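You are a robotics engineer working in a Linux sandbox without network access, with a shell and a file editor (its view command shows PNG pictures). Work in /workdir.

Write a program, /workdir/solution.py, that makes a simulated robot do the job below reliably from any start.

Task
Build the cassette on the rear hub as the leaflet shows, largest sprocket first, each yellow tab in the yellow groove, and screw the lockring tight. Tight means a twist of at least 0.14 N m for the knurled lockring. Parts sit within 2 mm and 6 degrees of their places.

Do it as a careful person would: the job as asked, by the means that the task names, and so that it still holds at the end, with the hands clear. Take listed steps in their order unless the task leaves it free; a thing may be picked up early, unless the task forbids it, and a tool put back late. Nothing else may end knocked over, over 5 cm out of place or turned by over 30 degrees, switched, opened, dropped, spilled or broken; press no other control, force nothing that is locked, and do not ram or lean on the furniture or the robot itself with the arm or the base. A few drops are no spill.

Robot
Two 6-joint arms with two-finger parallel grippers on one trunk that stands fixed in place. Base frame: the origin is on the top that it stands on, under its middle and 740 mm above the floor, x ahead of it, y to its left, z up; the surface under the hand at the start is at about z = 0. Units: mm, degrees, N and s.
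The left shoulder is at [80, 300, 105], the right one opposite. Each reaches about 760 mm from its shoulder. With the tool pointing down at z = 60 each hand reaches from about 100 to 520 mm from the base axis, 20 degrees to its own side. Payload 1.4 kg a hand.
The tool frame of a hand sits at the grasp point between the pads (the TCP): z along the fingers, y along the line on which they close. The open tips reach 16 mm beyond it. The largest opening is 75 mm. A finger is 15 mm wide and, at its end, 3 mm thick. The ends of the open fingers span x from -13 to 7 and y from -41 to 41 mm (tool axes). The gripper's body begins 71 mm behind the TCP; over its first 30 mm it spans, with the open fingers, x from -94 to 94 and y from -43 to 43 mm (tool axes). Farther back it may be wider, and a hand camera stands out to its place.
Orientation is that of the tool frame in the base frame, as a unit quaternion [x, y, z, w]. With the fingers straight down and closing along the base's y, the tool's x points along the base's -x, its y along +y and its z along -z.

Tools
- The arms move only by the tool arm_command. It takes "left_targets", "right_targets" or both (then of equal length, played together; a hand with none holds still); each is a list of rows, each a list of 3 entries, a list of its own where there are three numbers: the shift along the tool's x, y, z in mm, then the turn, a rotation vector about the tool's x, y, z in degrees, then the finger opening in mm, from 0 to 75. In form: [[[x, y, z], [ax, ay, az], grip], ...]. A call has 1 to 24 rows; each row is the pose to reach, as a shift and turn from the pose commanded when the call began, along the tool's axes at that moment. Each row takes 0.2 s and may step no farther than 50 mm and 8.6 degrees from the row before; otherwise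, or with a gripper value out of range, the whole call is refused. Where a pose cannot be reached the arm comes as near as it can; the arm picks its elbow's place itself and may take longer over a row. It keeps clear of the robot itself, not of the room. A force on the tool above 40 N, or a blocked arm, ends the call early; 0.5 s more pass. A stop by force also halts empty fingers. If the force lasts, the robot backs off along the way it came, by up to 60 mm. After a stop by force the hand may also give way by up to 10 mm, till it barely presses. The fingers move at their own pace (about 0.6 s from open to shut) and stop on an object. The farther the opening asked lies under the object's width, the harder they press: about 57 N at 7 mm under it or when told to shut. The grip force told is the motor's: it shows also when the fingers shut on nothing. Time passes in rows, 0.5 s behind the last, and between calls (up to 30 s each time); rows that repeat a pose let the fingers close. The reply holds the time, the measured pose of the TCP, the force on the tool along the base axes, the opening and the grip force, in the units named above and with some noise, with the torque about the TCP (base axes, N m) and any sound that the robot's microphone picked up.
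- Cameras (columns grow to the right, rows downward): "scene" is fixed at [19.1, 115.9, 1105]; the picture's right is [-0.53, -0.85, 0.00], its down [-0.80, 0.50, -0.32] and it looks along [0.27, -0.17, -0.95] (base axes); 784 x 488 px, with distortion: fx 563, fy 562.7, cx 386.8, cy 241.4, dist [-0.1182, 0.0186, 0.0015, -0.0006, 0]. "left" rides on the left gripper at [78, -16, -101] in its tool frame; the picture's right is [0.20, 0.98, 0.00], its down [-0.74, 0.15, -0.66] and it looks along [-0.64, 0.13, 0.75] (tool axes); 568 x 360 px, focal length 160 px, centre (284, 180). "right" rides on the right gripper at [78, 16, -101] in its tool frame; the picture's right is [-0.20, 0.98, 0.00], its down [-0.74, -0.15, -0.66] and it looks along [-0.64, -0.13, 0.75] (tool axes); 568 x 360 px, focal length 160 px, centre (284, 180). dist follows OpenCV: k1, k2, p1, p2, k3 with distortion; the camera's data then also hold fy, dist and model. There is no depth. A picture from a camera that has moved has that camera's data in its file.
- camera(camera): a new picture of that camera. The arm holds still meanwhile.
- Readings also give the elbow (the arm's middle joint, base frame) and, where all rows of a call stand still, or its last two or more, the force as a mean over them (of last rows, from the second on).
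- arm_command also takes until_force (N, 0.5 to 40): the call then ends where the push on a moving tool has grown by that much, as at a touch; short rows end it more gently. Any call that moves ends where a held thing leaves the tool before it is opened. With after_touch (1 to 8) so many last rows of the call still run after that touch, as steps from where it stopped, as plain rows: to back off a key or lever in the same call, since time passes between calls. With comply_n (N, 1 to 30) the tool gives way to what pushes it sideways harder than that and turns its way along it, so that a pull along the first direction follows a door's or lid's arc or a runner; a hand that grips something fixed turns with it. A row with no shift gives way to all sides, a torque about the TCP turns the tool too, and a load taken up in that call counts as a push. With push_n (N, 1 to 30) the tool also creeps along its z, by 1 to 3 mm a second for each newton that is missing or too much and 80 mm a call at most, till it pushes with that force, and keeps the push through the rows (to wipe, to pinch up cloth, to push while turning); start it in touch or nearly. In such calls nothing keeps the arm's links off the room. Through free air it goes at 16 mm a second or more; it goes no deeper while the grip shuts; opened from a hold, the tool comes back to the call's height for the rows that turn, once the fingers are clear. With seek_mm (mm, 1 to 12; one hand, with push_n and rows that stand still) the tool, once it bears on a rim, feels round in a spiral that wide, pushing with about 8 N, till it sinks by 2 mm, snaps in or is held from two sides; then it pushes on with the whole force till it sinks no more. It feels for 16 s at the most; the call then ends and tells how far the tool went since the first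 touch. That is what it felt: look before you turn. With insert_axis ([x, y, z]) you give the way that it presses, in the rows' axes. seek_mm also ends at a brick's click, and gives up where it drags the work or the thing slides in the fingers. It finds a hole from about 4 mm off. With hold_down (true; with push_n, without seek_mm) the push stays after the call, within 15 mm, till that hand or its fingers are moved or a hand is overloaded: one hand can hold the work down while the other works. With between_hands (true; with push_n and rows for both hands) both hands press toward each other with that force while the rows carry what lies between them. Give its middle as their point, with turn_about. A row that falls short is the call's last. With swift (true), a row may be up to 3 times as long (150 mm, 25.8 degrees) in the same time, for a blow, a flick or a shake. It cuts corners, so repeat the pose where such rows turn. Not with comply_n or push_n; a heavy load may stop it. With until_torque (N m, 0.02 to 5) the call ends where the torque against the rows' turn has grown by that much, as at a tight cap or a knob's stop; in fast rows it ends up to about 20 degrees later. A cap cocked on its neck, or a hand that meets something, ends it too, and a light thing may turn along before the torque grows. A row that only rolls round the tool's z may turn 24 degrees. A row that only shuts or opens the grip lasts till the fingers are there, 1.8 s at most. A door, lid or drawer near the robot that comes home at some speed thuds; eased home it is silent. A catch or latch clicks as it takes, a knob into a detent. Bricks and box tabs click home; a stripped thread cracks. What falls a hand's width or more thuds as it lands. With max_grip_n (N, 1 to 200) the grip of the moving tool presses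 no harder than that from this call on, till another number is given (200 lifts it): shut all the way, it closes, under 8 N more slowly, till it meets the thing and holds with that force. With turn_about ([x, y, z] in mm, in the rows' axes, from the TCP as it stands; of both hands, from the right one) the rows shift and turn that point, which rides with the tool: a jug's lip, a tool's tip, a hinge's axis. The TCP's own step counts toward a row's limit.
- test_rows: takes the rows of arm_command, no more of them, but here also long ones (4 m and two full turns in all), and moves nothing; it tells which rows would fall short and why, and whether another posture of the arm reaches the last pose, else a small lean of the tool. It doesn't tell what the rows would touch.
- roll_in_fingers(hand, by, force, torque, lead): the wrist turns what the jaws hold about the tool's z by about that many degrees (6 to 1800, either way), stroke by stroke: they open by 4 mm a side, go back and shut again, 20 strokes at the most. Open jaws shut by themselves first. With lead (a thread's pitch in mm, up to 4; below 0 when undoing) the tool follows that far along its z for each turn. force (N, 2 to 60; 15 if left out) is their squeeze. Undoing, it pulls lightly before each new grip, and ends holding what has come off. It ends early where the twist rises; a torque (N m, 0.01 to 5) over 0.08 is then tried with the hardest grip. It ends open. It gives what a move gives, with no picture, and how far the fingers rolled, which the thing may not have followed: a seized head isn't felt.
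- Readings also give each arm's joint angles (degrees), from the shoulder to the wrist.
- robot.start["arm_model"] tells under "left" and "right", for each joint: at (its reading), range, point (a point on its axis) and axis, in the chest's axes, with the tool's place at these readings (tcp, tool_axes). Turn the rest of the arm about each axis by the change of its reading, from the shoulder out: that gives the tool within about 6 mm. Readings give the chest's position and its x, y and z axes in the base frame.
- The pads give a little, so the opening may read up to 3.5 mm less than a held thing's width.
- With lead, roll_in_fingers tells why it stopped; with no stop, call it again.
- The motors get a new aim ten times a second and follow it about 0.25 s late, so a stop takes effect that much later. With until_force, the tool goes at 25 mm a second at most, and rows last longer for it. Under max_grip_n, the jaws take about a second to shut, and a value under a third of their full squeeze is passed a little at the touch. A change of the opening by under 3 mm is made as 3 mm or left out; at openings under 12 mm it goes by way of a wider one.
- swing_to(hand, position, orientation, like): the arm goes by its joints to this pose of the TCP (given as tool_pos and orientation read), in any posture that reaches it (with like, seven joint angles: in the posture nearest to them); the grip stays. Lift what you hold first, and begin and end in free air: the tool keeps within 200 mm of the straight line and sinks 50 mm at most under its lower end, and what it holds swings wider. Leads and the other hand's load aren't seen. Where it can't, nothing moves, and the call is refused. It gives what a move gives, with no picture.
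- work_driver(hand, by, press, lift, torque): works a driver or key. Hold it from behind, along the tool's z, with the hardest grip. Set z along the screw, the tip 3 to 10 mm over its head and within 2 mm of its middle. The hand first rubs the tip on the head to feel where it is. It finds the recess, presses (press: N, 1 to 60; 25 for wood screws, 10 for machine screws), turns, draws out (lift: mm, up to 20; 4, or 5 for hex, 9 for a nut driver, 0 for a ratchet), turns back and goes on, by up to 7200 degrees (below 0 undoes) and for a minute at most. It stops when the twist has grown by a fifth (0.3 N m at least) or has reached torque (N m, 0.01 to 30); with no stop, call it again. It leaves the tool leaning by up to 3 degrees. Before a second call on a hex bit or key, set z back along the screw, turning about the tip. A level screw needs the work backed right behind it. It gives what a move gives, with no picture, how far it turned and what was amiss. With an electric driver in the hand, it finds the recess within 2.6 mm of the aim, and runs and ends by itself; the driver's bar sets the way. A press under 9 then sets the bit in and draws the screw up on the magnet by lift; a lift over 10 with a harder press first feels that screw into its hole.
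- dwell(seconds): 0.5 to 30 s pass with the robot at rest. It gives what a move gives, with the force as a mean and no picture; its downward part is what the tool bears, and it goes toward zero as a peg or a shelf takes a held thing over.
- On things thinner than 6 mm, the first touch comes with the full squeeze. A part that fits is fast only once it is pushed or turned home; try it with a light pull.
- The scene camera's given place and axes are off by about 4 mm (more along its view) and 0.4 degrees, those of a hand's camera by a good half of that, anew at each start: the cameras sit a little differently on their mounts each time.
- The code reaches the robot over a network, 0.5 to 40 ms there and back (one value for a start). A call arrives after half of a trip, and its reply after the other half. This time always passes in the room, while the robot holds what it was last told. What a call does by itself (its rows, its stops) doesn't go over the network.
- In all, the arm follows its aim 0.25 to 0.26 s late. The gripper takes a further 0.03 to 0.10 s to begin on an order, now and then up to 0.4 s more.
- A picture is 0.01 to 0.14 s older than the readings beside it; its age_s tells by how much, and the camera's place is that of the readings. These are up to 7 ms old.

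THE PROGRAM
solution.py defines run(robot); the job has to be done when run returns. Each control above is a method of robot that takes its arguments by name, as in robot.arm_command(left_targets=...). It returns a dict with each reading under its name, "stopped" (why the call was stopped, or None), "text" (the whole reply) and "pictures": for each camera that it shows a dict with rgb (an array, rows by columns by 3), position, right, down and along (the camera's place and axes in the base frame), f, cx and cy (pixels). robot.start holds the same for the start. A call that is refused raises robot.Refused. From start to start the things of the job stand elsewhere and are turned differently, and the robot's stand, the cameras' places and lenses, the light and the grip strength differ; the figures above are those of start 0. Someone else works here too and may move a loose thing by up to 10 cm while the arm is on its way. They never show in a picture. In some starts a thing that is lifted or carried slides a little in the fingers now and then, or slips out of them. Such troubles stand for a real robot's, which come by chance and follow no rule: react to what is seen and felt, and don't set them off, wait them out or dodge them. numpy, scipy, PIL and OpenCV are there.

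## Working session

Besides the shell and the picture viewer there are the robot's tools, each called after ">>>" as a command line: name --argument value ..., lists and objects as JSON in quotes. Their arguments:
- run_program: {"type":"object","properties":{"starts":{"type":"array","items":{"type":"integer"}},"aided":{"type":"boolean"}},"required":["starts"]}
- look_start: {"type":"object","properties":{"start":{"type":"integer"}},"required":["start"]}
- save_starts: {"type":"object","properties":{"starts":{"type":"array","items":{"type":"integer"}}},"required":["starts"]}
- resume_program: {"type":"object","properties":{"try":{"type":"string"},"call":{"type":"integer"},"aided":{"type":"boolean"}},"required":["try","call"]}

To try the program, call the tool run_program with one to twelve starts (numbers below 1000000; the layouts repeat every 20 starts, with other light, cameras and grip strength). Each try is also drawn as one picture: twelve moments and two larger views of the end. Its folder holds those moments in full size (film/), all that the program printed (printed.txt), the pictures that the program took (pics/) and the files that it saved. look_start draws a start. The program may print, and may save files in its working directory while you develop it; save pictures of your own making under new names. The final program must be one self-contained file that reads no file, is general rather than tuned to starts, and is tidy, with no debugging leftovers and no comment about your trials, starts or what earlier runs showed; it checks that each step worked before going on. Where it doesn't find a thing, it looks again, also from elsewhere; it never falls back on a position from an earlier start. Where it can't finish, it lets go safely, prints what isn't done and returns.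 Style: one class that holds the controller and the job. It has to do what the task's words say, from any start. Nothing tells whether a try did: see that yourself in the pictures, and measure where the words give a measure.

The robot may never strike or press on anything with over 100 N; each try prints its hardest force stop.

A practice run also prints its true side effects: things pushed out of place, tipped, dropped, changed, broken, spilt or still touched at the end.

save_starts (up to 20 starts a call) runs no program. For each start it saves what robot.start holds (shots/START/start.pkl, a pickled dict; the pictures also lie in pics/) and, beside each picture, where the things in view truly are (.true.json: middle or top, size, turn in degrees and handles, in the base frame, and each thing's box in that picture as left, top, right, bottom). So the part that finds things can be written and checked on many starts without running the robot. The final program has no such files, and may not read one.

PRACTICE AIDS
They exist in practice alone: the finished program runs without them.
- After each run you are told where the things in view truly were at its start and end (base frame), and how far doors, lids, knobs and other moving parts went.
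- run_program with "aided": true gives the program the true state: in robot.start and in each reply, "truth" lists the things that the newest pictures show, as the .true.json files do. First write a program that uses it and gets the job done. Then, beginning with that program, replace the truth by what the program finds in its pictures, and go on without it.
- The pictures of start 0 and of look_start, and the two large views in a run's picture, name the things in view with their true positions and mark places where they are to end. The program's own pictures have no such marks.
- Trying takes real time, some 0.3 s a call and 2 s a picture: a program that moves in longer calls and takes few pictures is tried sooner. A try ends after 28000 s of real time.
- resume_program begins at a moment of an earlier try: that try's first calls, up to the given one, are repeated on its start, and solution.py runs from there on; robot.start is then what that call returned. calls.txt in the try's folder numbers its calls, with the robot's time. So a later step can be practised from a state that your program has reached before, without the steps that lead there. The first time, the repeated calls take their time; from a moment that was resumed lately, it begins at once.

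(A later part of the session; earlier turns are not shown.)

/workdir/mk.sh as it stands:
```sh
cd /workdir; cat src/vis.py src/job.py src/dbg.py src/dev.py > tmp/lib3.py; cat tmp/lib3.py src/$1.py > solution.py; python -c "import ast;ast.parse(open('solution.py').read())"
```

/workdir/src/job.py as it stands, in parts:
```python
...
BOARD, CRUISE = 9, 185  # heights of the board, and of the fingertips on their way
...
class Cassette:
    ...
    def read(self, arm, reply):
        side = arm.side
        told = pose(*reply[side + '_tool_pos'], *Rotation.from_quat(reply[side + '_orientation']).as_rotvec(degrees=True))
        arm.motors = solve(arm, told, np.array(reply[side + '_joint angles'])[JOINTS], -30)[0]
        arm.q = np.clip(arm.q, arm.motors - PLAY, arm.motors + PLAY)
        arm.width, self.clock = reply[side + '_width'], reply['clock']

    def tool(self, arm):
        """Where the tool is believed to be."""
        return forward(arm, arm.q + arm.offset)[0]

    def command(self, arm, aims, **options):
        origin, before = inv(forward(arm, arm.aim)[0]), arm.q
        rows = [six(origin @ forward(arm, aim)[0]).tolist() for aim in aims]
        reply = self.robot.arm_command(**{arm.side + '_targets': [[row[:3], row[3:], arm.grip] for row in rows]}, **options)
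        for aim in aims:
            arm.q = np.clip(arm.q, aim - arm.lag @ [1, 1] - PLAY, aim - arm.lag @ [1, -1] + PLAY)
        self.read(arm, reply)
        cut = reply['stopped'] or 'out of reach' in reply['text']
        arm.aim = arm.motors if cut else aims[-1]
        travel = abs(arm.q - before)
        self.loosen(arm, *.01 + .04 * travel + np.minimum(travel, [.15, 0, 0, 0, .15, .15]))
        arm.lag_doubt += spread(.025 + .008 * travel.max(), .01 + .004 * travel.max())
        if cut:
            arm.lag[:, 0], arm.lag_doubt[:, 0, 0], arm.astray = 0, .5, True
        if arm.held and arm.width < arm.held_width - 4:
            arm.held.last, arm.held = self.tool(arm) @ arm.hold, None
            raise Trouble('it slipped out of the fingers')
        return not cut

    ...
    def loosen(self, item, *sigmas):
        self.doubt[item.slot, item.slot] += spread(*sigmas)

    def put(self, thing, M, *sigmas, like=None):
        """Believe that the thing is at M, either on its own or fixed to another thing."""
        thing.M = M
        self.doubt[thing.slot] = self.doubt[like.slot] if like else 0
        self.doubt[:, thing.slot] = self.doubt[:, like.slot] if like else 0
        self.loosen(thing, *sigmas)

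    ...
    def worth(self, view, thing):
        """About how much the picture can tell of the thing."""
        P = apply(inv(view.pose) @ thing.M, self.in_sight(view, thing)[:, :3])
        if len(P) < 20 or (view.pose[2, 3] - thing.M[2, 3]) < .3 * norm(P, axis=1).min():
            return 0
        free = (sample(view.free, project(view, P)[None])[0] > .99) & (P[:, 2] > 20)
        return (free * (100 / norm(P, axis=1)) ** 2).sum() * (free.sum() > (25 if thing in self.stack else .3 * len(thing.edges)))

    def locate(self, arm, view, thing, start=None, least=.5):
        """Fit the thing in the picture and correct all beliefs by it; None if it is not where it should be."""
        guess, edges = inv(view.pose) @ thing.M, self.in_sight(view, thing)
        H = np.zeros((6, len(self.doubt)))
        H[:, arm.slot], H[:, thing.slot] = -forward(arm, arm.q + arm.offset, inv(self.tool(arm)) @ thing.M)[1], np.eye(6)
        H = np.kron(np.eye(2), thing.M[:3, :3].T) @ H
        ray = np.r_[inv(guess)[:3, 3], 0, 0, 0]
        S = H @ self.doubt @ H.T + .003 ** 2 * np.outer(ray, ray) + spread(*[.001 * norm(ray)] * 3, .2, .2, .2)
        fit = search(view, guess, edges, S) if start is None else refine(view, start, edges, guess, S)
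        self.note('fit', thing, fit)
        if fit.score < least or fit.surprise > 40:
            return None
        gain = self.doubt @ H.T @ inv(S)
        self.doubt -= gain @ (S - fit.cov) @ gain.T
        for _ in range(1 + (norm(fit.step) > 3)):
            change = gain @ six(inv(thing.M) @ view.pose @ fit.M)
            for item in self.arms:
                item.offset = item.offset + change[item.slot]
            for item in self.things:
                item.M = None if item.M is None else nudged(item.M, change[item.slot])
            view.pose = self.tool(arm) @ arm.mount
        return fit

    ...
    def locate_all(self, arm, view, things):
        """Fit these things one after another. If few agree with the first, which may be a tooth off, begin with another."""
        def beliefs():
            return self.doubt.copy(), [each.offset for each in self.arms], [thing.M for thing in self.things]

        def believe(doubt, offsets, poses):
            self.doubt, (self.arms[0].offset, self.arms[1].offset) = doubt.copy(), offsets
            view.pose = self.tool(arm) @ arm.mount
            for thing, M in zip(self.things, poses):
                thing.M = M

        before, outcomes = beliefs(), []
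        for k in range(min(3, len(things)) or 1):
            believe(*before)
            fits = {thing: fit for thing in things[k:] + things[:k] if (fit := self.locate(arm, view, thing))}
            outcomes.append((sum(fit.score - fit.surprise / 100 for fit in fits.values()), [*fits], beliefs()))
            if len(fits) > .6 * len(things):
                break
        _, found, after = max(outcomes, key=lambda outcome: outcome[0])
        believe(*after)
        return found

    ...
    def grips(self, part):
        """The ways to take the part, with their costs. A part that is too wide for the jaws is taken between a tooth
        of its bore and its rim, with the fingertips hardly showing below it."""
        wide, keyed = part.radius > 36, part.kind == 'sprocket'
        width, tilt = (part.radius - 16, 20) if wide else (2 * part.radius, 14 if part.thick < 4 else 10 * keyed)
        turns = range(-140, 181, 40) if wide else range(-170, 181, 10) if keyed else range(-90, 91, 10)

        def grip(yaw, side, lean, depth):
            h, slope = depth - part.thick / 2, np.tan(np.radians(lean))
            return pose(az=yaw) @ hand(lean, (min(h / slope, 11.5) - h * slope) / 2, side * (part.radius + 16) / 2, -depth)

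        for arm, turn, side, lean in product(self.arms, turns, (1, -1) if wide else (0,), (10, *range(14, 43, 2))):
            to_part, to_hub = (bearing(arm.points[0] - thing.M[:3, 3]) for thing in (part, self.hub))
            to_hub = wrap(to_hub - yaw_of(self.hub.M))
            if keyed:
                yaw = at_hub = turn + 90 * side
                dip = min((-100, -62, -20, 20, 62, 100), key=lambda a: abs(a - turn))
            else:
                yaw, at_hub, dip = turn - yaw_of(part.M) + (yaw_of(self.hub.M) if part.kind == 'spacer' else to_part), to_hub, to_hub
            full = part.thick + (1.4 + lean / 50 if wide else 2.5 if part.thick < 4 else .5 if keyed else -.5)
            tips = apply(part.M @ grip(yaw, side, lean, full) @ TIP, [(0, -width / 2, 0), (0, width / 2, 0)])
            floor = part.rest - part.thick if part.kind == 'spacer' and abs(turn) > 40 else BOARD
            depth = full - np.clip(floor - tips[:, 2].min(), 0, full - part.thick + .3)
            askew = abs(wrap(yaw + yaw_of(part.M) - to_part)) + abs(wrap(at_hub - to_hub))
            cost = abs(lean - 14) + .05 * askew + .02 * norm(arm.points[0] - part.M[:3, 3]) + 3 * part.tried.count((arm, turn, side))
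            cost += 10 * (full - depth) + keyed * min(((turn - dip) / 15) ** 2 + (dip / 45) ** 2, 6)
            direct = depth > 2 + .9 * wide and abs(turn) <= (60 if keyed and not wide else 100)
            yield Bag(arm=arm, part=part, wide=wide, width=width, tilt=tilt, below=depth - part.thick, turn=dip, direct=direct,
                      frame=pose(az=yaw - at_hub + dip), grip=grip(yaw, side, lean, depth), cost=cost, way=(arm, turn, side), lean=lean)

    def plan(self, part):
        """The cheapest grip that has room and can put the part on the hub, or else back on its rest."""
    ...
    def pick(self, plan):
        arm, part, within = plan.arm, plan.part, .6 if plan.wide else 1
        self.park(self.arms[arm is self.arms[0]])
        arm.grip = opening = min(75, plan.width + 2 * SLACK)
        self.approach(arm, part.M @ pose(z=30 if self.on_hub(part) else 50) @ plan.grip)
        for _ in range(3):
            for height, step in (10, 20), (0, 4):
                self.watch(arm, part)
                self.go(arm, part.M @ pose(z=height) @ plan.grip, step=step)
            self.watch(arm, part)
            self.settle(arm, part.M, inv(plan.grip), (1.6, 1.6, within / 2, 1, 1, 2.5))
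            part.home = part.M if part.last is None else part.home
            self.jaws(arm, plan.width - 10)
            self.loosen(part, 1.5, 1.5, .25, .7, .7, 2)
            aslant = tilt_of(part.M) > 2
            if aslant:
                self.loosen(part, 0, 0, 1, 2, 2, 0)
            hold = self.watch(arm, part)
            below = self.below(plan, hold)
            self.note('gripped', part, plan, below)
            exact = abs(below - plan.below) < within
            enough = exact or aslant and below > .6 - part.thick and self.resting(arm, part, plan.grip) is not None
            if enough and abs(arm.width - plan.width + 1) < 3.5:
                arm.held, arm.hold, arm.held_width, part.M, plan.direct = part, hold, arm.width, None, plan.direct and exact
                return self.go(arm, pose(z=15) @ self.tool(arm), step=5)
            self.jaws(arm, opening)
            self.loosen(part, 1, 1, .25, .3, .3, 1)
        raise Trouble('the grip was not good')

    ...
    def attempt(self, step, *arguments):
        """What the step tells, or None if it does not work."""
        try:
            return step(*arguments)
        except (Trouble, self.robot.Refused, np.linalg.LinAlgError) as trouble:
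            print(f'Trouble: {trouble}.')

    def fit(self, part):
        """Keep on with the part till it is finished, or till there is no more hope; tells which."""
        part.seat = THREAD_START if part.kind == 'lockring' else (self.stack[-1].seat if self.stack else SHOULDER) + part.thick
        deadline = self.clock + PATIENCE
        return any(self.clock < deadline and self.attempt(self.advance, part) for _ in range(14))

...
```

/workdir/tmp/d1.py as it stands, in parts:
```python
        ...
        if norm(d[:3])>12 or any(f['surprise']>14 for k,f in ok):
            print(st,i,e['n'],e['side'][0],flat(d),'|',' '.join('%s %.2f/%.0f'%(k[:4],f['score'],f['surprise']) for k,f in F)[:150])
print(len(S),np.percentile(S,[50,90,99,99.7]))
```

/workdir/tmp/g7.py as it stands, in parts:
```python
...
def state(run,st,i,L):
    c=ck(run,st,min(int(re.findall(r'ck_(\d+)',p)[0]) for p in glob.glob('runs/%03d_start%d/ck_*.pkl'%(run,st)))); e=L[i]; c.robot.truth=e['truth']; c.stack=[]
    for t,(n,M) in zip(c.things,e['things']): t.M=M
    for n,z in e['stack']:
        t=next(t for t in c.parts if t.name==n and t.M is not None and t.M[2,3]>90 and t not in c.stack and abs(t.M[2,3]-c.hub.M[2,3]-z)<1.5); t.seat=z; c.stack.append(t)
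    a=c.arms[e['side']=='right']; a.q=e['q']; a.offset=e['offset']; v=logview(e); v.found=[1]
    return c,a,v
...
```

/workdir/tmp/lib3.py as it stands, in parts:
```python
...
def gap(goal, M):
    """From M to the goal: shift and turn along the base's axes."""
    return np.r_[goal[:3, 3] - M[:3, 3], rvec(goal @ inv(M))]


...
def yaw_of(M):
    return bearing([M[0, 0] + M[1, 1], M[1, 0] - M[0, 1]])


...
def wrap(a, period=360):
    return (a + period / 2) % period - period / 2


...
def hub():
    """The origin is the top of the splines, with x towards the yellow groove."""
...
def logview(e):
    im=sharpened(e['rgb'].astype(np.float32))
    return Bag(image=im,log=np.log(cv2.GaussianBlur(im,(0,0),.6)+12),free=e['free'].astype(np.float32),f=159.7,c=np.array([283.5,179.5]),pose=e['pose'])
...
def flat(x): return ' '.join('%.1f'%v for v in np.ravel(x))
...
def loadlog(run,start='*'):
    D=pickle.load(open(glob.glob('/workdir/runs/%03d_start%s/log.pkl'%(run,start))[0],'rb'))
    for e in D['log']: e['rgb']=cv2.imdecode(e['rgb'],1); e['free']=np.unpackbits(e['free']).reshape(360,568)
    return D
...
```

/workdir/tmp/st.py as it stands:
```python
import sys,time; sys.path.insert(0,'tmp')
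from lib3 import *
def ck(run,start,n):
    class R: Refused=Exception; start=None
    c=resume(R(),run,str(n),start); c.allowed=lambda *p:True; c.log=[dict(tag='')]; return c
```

```bash
cd /workdir && python - <<'E'
p='src/job.py'; s=open(p).read()
def rep(a,b):
    global s
    assert s.count(a)==1,(s.count(a),a); s=s.replace(a,b)
rep("self.loosen(arm, *.01 + .04 * travel + np.minimum(travel, [.15, 0, 0, 0, .15, .15]))",
    "self.loosen(arm, *.01 + 1.2 * np.tanh(travel / 30) + np.minimum(travel, [.15, 0, 0, 0, .15, .15]))")
rep("fit.surprise > 40:","fit.surprise > 30:")
rep('''"""Fit these things one after another. If few agree with the first, which may be a tooth off, begin with another."""''',
    '''"""Fit these things one after another. If they disagree, the first may be a tooth off or have been moved: begin with another."""''')
rep("""sum(fit.score - fit.surprise / 100 for fit in fits.values()), [*fits], beliefs()))
            if len(fits) > .6 * len(things):
""","""sum(fit.score - fit.surprise / 40 for fit in fits.values()), [*fits], beliefs()))
            if sum(fit.surprise < 12 for fit in fits.values()) > .6 * len(things):
""")
rep("full = part.thick + (1.4 + lean / 50 if wide else 2.5 if part.thick < 4 else .5 if keyed else -.5)",
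    "full = part.thick + (1.3 + lean / 50 if wide else 2.5 if part.thick < 4 else .3 if keyed else -.5)")
rep("plan.arm, plan.part, .6 if plan.wide else 1","plan.arm, plan.part, .5 if plan.wide else 1")
rep("(1.6, 1.6, within / 2, 1, 1, 2.5)","(1.6, 1.6, .1 + .4 * within, 1, 1, 2.5)")
rep("""            floor = part.rest - part.thick if part.kind == 'spacer' and abs(turn) > 40 else BOARD
""","""            along = abs(wrap(yaw + yaw_of(part.M) - yaw_of(self.hub.M), 180))
            floor = part.rest - part.thick if part.kind == 'spacer' and along > 45 else BOARD
""")
rep("""            cost += 10 * (full - depth) + keyed * min(((turn - dip) / 15) ** 2 + (dip / 45) ** 2, 6)
""","""            cost += 10 * (full - depth) + keyed * min(((turn - dip) / 15) ** 2 + (dip / 45) ** 2, 6)
            cost += (keyed and not wide) * max(0, along - 20) / 4  # the fingers may shut on the rails of its rest
""")
rep("except (Trouble, self.robot.Refused, np.linalg.LinAlgError) as trouble:","except (Trouble, self.robot.Refused, ValueError) as trouble:")
open(p,'w').write(s)
E
sh mk.sh y2; cat > tmp/rp.py <<'E'
from st import *
import re
# rp.py run start [last look]: replay the filter over the logged pictures
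run,st=int(sys.argv[1]),int(sys.argv[2]); D=loadlog(run,st); L=D['log']
n0=min(int(re.findall(r'ck_(\d+)',p)[0]) for p in glob.glob('runs/%03d_start%d/ck_*.pkl'%(run,st))); c=ck(run,st,n0)
ev=sorted([(m[0],0,m) for m in D['moves'] if m[0]>n0]+[(e['n'],i,e) for i,e in enumerate(L) if e['n']>n0 and 'pose' in e],key=lambda t:t[0])
S=[]; miss=0; tot=0; dd=[]
class R: n=0; truth={}
c.robot=R()
for n,i,e in ev:
    if not i:
        a=c.arms[e[1]=='right']; tr=abs(e[4]-e[2]); c.loosen(a,*.01+1.2*np.tanh(tr/30)+np.minimum(tr,[.15,0,0,0,.15,.15]))
        if e[5]<a.width-3 and not getattr(a,'h',0):
            t=min([t for t in c.parts if t.M is not None],key=lambda t:norm(t.M[:3,3]-c.tool(a)[:3,3]))
            if norm(t.M[:3,3]-c.tool(a)[:3,3])<50 and t not in c.stack: c.loosen(t,1.5,1.5,.25,.7,.7,2)
        a.width=e[5]; continue
    a=c.arms[e['side']=='right']; a.q=e['q']; a.h=e['held']; v=logview(e); v.pose=p0=c.tool(a)@a.mount
    pend=[]
    for t,(nm,M) in zip(c.things,e['things']):
        if M is None: t.M=None; t in c.stack and c.stack.remove(t)
        elif t.M is None:
            if M[2,3]>90 and t is not c.hub:
                hubM=e['things'][0][1]; c.put(t,c.hub.M@inv(hubM)@M,.2,.2,.2,.1,.1,1,like=c.hub); c.stack.append(t)
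            else: c.put(t,p0@inv(e['pose'])@M,3,3,.15,.1,.1,3)
    names=list(dict.fromkeys(k for k,f in e['fits']))
    covered=[p for k,p in enumerate(c.stack[:-1]) if k and (p.kind=='spacer' or k<len(c.stack)-2)]
    w={t:c.worth(v,t)*(.4 if t.kind=='spacer' else 1) for t in c.things if t.M is not None and t not in covered}
    marks=sorted((t for t in w if w[t]>6),key=w.get,reverse=True)[:6]
    if 'hub' in names and c.hub not in marks and c.hub.M is not None: marks.append(c.hub)
    c.fits=[]; f=c.locate_all(a,v,marks); ok=[(k,x) for k,x in c.fits if x['score']>.5]
    S+=[x['surprise'] for k,x in ok]; old={k for k,x in e['fits'] if x['score']>.6 and x['surprise']<40 and k not in('held','slid')}
    lost=old-{t.name for t in f}; 
    rel=[gap(inv(v.pose)@t.M,inv(e['pose'])@e['things'][c.things.index(t)][1]) for t in f]
    if rel: dd.append(norm(rel[0][:3]))
    if any(x['surprise']>14 for k,x in ok) or lost&{t.name for t in marks}:
        print(st,i,n,flat(gap(v.pose,p0)),'|',' '.join('%s %.2f/%.0f'%(k[:4],x['score'],x['surprise']) for k,x in c.fits)[:170],'FOUND',[t.name[:4] for t in f],flush=True)
    if len(sys.argv)>3 and i>=int(sys.argv[3]): break
print(st,len(S),np.percentile(S,[50,90,99,99.7]),'rel diff',np.percentile(dd,[50,90,99]))
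E
(time python tmp/rp.py 56 124 150) 2>&1 | tail -20 & (python tmp/rp.py 56 120 2>&1 | tail -20); wait
```

```text
124 33 141 -1.0 0.5 -0.2 0.1 -0.1 0.2 | 28-t 0.50/1 hub 0.60/1 spac 0.16/0 16-t 0.74/1 hub 0.60/1 spac 0.16/0 16-t 0.74/1 28-t 0.50/1 spac 0.16/0 16-t 0.74/1 28-t 0.50/0 hub 0.59/1 FOUND ['16-t', 'hub']
124 34 150 -1.1 1.1 0.9 0.3 -0.1 0.3 | 28-t 0.43/1 hub 0.67/1 spac 0.23/0 16-t 0.44/0 24-t 0.21/0 hub 0.67/1 spac 0.23/0 16-t 0.44/0 24-t 0.21/0 28-t 0.43/1 spac 0.23/1 16-t 0.45/1 24-t 0.30/12 28-t 0.43/1 hub FOUND ['hub']
124 48 198 -2.1 -0.8 -2.4 0.7 0.0 -0.1 | 26-t 0.44/0 hub 0.50/19 28-t 0.86/1 22-t 0.49/0 spac 0.30/0 14-t 0.70/0 hub 0.50/19 28-t 0.86/1 22-t 0.49/0 spac 0.30/0 14-t 0.70/0 26-t 0.44/0 28-t 0.86/1 22-t 0.49/0 sp FOUND ['28-t', '14-t']
124 49 201 -0.8 -0.7 0.2 -0.0 -0.1 -0.2 | 26-t 0.43/0 hub 0.36/0 28-t 0.92/1 spac 0.09/0 14-t 0.71/0 lock 1.00/0 hub 0.36/0 28-t 0.92/1 spac 0.09/0 14-t 0.71/0 lock 1.00/0 26-t 0.43/0 28-t 0.92/1 spac 0.09/0 14-t FOUND ['28-t', '14-t', 'lock']
124 50 209 -1.5 -1.0 0.5 -0.3 0.0 -0.2 | 26-t 0.42/1 hub 0.73/1 28-t 0.92/1 spac 0.22/0 14-t 0.56/1 22-t 0.26/0 hub 0.73/1 28-t 0.92/1 spac 0.22/0 14-t 0.56/1 22-t 0.26/0 26-t 0.43/0 28-t 0.93/1 spac 0.21/0 14-t FOUND ['28-t', '14-t', 'hub']
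124 64 271 -1.3 -1.2 -1.1 -0.6 0.3 0.1 | 24-t 0.42/1 hub 0.33/18 28-t 0.89/0 16-t 0.74/1 spac 0.29/0 hub 0.33/18 28-t 0.89/0 16-t 0.74/1 spac 0.29/0 24-t 0.42/2 28-t 0.89/0 16-t 0.74/1 spac 0.29/0 24-t 0.42/2 hu FOUND ['28-t', '16-t']
124 80 335 -3.4 -1.7 -2.9 1.2 -0.4 -0.3 | 22-t 0.53/1 hub 0.21/1 28-t 0.91/1 spac 0.47/1 lock 1.00/1 14-t 0.69/0 FOUND ['22-t', '28-t', 'lock', '14-t']
124 81 338 1.3 0.7 0.1 0.1 0.1 0.3 | 22-t 0.47/1 hub 0.52/1 28-t 0.93/0 spac 0.38/1 14-t 0.69/0 lock 1.00/0 FOUND ['hub', '28-t', '14-t', 'lock']
124 96 397 -2.5 -0.7 -1.2 -0.9 -0.2 0.2 | 20-t 0.45/0 hub 0.53/17 28-t 0.20/0 spac -0.05/0 16-t 0.36/13 hub 0.53/17 28-t 0.20/0 spac -0.05/0 16-t 0.36/13 20-t 0.19/1 28-t 0.97/1 spac 0.52/0 16-t 0.75/0 20-t 0.45/ FOUND ['28-t', 'spac', '16-t']
124 97 400 0.5 -0.5 0.1 -0.0 -0.1 -0.2 | 20-t 0.47/1 hub 0.78/1 28-t 0.96/0 spac 0.06/1 16-t 0.77/0 hub 0.78/1 28-t 0.96/0 spac 0.06/1 16-t 0.77/0 20-t 0.45/0 28-t 0.96/0 spac 0.07/1 16-t 0.77/0 20-t 0.45/1 hub  FOUND ['hub', '28-t', '16-t']
124 112 455 -0.3 0.3 -1.9 0.5 0.6 -0.0 | 18-t 0.58/0 hub 0.41/0 28-t 0.85/0 spac 0.86/1 14-t 0.79/0 12-t 0.94/0 FOUND ['18-t', '28-t', 'spac', '14-t', '12-t']
124 116 473 1.8 0.2 -0.4 0.1 -0.3 0.4 | 18-t 0.48/1 hub 0.83/1 12-t 0.97/0 lock 1.00/3 28-t 0.90/0 spac 0.41/0 FOUND ['hub', '12-t', 'lock', '28-t']
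124 138 555 0.7 -0.0 0.2 0.0 -0.1 -0.2 | 16-t 0.55/5 hub 0.38/1 12-t 0.31/4 28-t 0.19/0 spac 0.04/0 lock 1.00/20 hub 1.00/0 12-t 0.96/0 28-t 0.80/1 spac 0.03/0 lock 1.00/1 16-t 0.48/0 FOUND ['hub', '12-t', '28-t', 'lock']
124 149 596 3.0 1.1 -1.3 0.1 -0.2 -0.4 | lock 0.23/13 28-t 0.83/1 28-t 0.83/1 lock -0.01/0 FOUND ['28-t']
124 150 598 0.0 0.0 0.0 -0.0 -0.0 0.0 | lock -0.01/0 FOUND []
124 600 [ 0.5   1.63  5.65 16.74] rel diff [0.06 0.31 1.44]

real	0m22.565s
user	0m22.056s
sys	0m0.415s
120 12 47 13.2 18.8 -10.8 4.4 0.6 2.4 | hub 0.49/0 lock 0.34/4 26-t 0.35/12 14-t 0.53/12 22-t 0.20/0 18-t 0.04/0 lock 0.34/4 26-t 0.35/12 14-t 0.53/12 22-t 0.20/0 18-t 0.04/0 hub 0.21/9 26-t 0.35/12 14-t 0.53/1 FOUND ['14-t']
120 13 50 -1.2 -1.4 0.4 0.1 -0.2 -0.8 | hub 0.16/14 14-t 0.51/2 lock 0.09/0 14-t 0.51/2 lock 0.09/0 hub 0.07/6 lock 0.17/1 hub 0.16/14 14-t 0.51/2 FOUND ['14-t']
120 14 61 0.0 0.0 0.0 0.0 -0.0 0.0 | hub 0.23/8 22-t 0.42/5 22-t 0.42/5 hub 0.23/8 FOUND []
120 36 158 0.1 -0.4 -1.8 -0.6 0.2 0.0 | 28-t 0.58/1 hub 0.25/0 22-t 0.89/1 24-t 0.69/0 12-t 0.99/0 16-t 0.92/1 FOUND ['28-t', '22-t', '24-t', '12-t', '16-t']
120 37 161 -0.3 0.4 -0.3 0.0 0.1 0.3 | 28-t 0.47/1 hub 0.55/1 22-t 0.88/1 24-t 0.69/0 12-t 0.99/0 16-t 0.90/1 FOUND ['hub', '22-t', '24-t', '12-t', '16-t']
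120 61 262 -2.2 1.0 0.2 -0.1 -0.1 -0.1 | 26-t 0.49/1 hub 0.54/1 22-t 0.87/2 12-t 0.97/0 lock 1.00/1 28-t 0.79/0 FOUND ['hub', '22-t', '12-t', 'lock', '28-t']
120 62 265 -0.1 0.1 -0.0 -0.1 -0.0 0.0 | 26-t 0.51/0 hub 0.37/1 22-t 0.85/1 12-t 0.98/1 28-t 0.83/0 lock 1.00/1 FOUND ['26-t', '22-t', '12-t', '28-t', 'lock']
120 63 275 1.3 -1.5 -0.2 -0.1 0.0 -0.3 | 26-t 0.48/1 hub 0.82/1 28-t 0.87/3 12-t 0.98/1 22-t 0.81/1 16-t 0.89/0 FOUND ['hub', '28-t', '12-t', '22-t', '16-t']
120 65 280 -0.9 1.1 0.0 0.0 -0.0 0.2 | 26-t 0.52/0 hub 0.49/1 22-t 0.85/1 28-t 0.75/0 12-t 0.96/0 lock 1.00/1 FOUND ['26-t', '22-t', '28-t', '12-t', 'lock']
120 66 289 0.9 -0.7 -0.6 -0.2 -0.0 -0.3 | 26-t 0.50/1 hub 0.80/2 28-t 0.79/6 12-t 0.98/2 22-t 0.81/0 lock 1.00/2 FOUND ['hub', '28-t', '12-t', '22-t', 'lock']
120 80 333 0.7 -0.6 -1.6 -0.5 0.4 0.3 | 24-t 0.39/1 hub 0.39/4 12-t 0.99/1 28-t 0.89/0 16-t 0.94/0 spac 0.49/1 hub 0.39/4 12-t 0.99/1 28-t 0.89/0 16-t 0.94/0 spac 0.49/1 24-t 0.39/1 12-t 0.99/1 28-t 0.89/0 16-t FOUND ['12-t', '28-t', '16-t']
120 101 429 -0.2 0.1 -0.0 -0.0 -0.2 0.1 | 22-t 0.56/1 hub 0.20/1 28-t 0.95/0 spac 0.70/2 16-t 0.72/0 FOUND ['22-t', '28-t', 'spac', '16-t']
120 117 491 0.5 -2.1 -1.5 -0.9 0.3 0.3 | 20-t 0.41/1 hub 0.54/7 12-t 0.46/19 28-t 0.27/0 16-t 0.74/14 spac -0.01/0 hub 0.54/7 12-t 0.46/19 28-t 0.27/0 16-t 0.74/14 spac -0.01/0 20-t 0.26/1 12-t 0.99/1 28-t 0.90/ FOUND ['12-t', '28-t', '16-t', 'spac']
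120 150 611 -0.2 -3.1 -1.7 -0.1 0.4 0.1 | 16-t 0.50/3 hub 0.69/1 28-t 0.86/2 12-t 0.97/4 spac 0.95/4 lock 1.00/3 FOUND ['hub', '28-t', '12-t', 'spac', 'lock']
120 152 623 -0.4 0.1 -0.2 0.1 -0.1 0.1 | 16-t 0.56/8 hub 0.29/2 28-t 0.27/0 12-t 0.29/4 lock 1.00/31 spac 0.09/0 hub 1.00/1 28-t 0.83/1 12-t 0.96/1 lock 1.00/7 spac -0.00/0 16-t 0.34/1 FOUND ['hub', '28-t', '12-t', 'lock']
120 167 673 -0.1 0.1 0.5 0.1 -0.0 -0.2 | 14-t 0.56/8 hub 0.38/2 28-t 0.20/0 lock 1.00/20 hub 1.00/1 28-t 0.87/1 lock 1.00/3 14-t 0.54/0 FOUND ['hub', '28-t', 'lock', '14-t']
120 202 871 -1.4 0.4 -0.6 0.4 0.5 -0.6 | lock 0.92/7 12-t 0.38/1 28-t 0.40/1 hub 0.98/12 12-t 0.54/2 28-t 0.43/2 hub 0.83/10 lock 0.53/4 FOUND ['12-t', 'hub', 'lock']
120 709 [ 0.63  2.88 12.36 14.04] rel diff [0.08 0.75 7.65]
```

```bash
cd /workdir && wc -l src/*.py old/* && cat src/vis.py
```

```text
    178 src/arm.py
     21 src/dbg.py
    103 src/dev.py
     13 src/hook.py
    934 src/job.py
    323 src/vis.py
     27 src/x1.py
     23 src/x10.py
     18 src/x11.py
     16 src/x2.py
     18 src/x3.py
     29 src/x4.py
     18 src/x5.py
     22 src/x6.py
     25 src/x7.py
     20 src/x8.py
     23 src/x9.py
     63 src/xlib.py
      8 src/y1.py
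     11 src/y10.py
     26 src/y11.py
     19 src/y12.py
     44 src/y13.py
     29 src/y14.py
      5 src/y2.py
     19 src/y3.py
     17 src/y4.py
     19 src/y5.py
     16 src/y6.py
     31 src/y7.py
     15 src/y8.py
     41 src/y9.py
    535 old/job_048.py
    653 old/job_050.py
    803 old/job_053.py
    818 old/job_054.py
    920 old/job_055.py
    932 old/job_056.py
      0 old/src1
    321 old/vis_053.py
    321 old/vis_054.py
    323 old/vis_056.py
   7800 totalwc: old/src1: Is a directory
```

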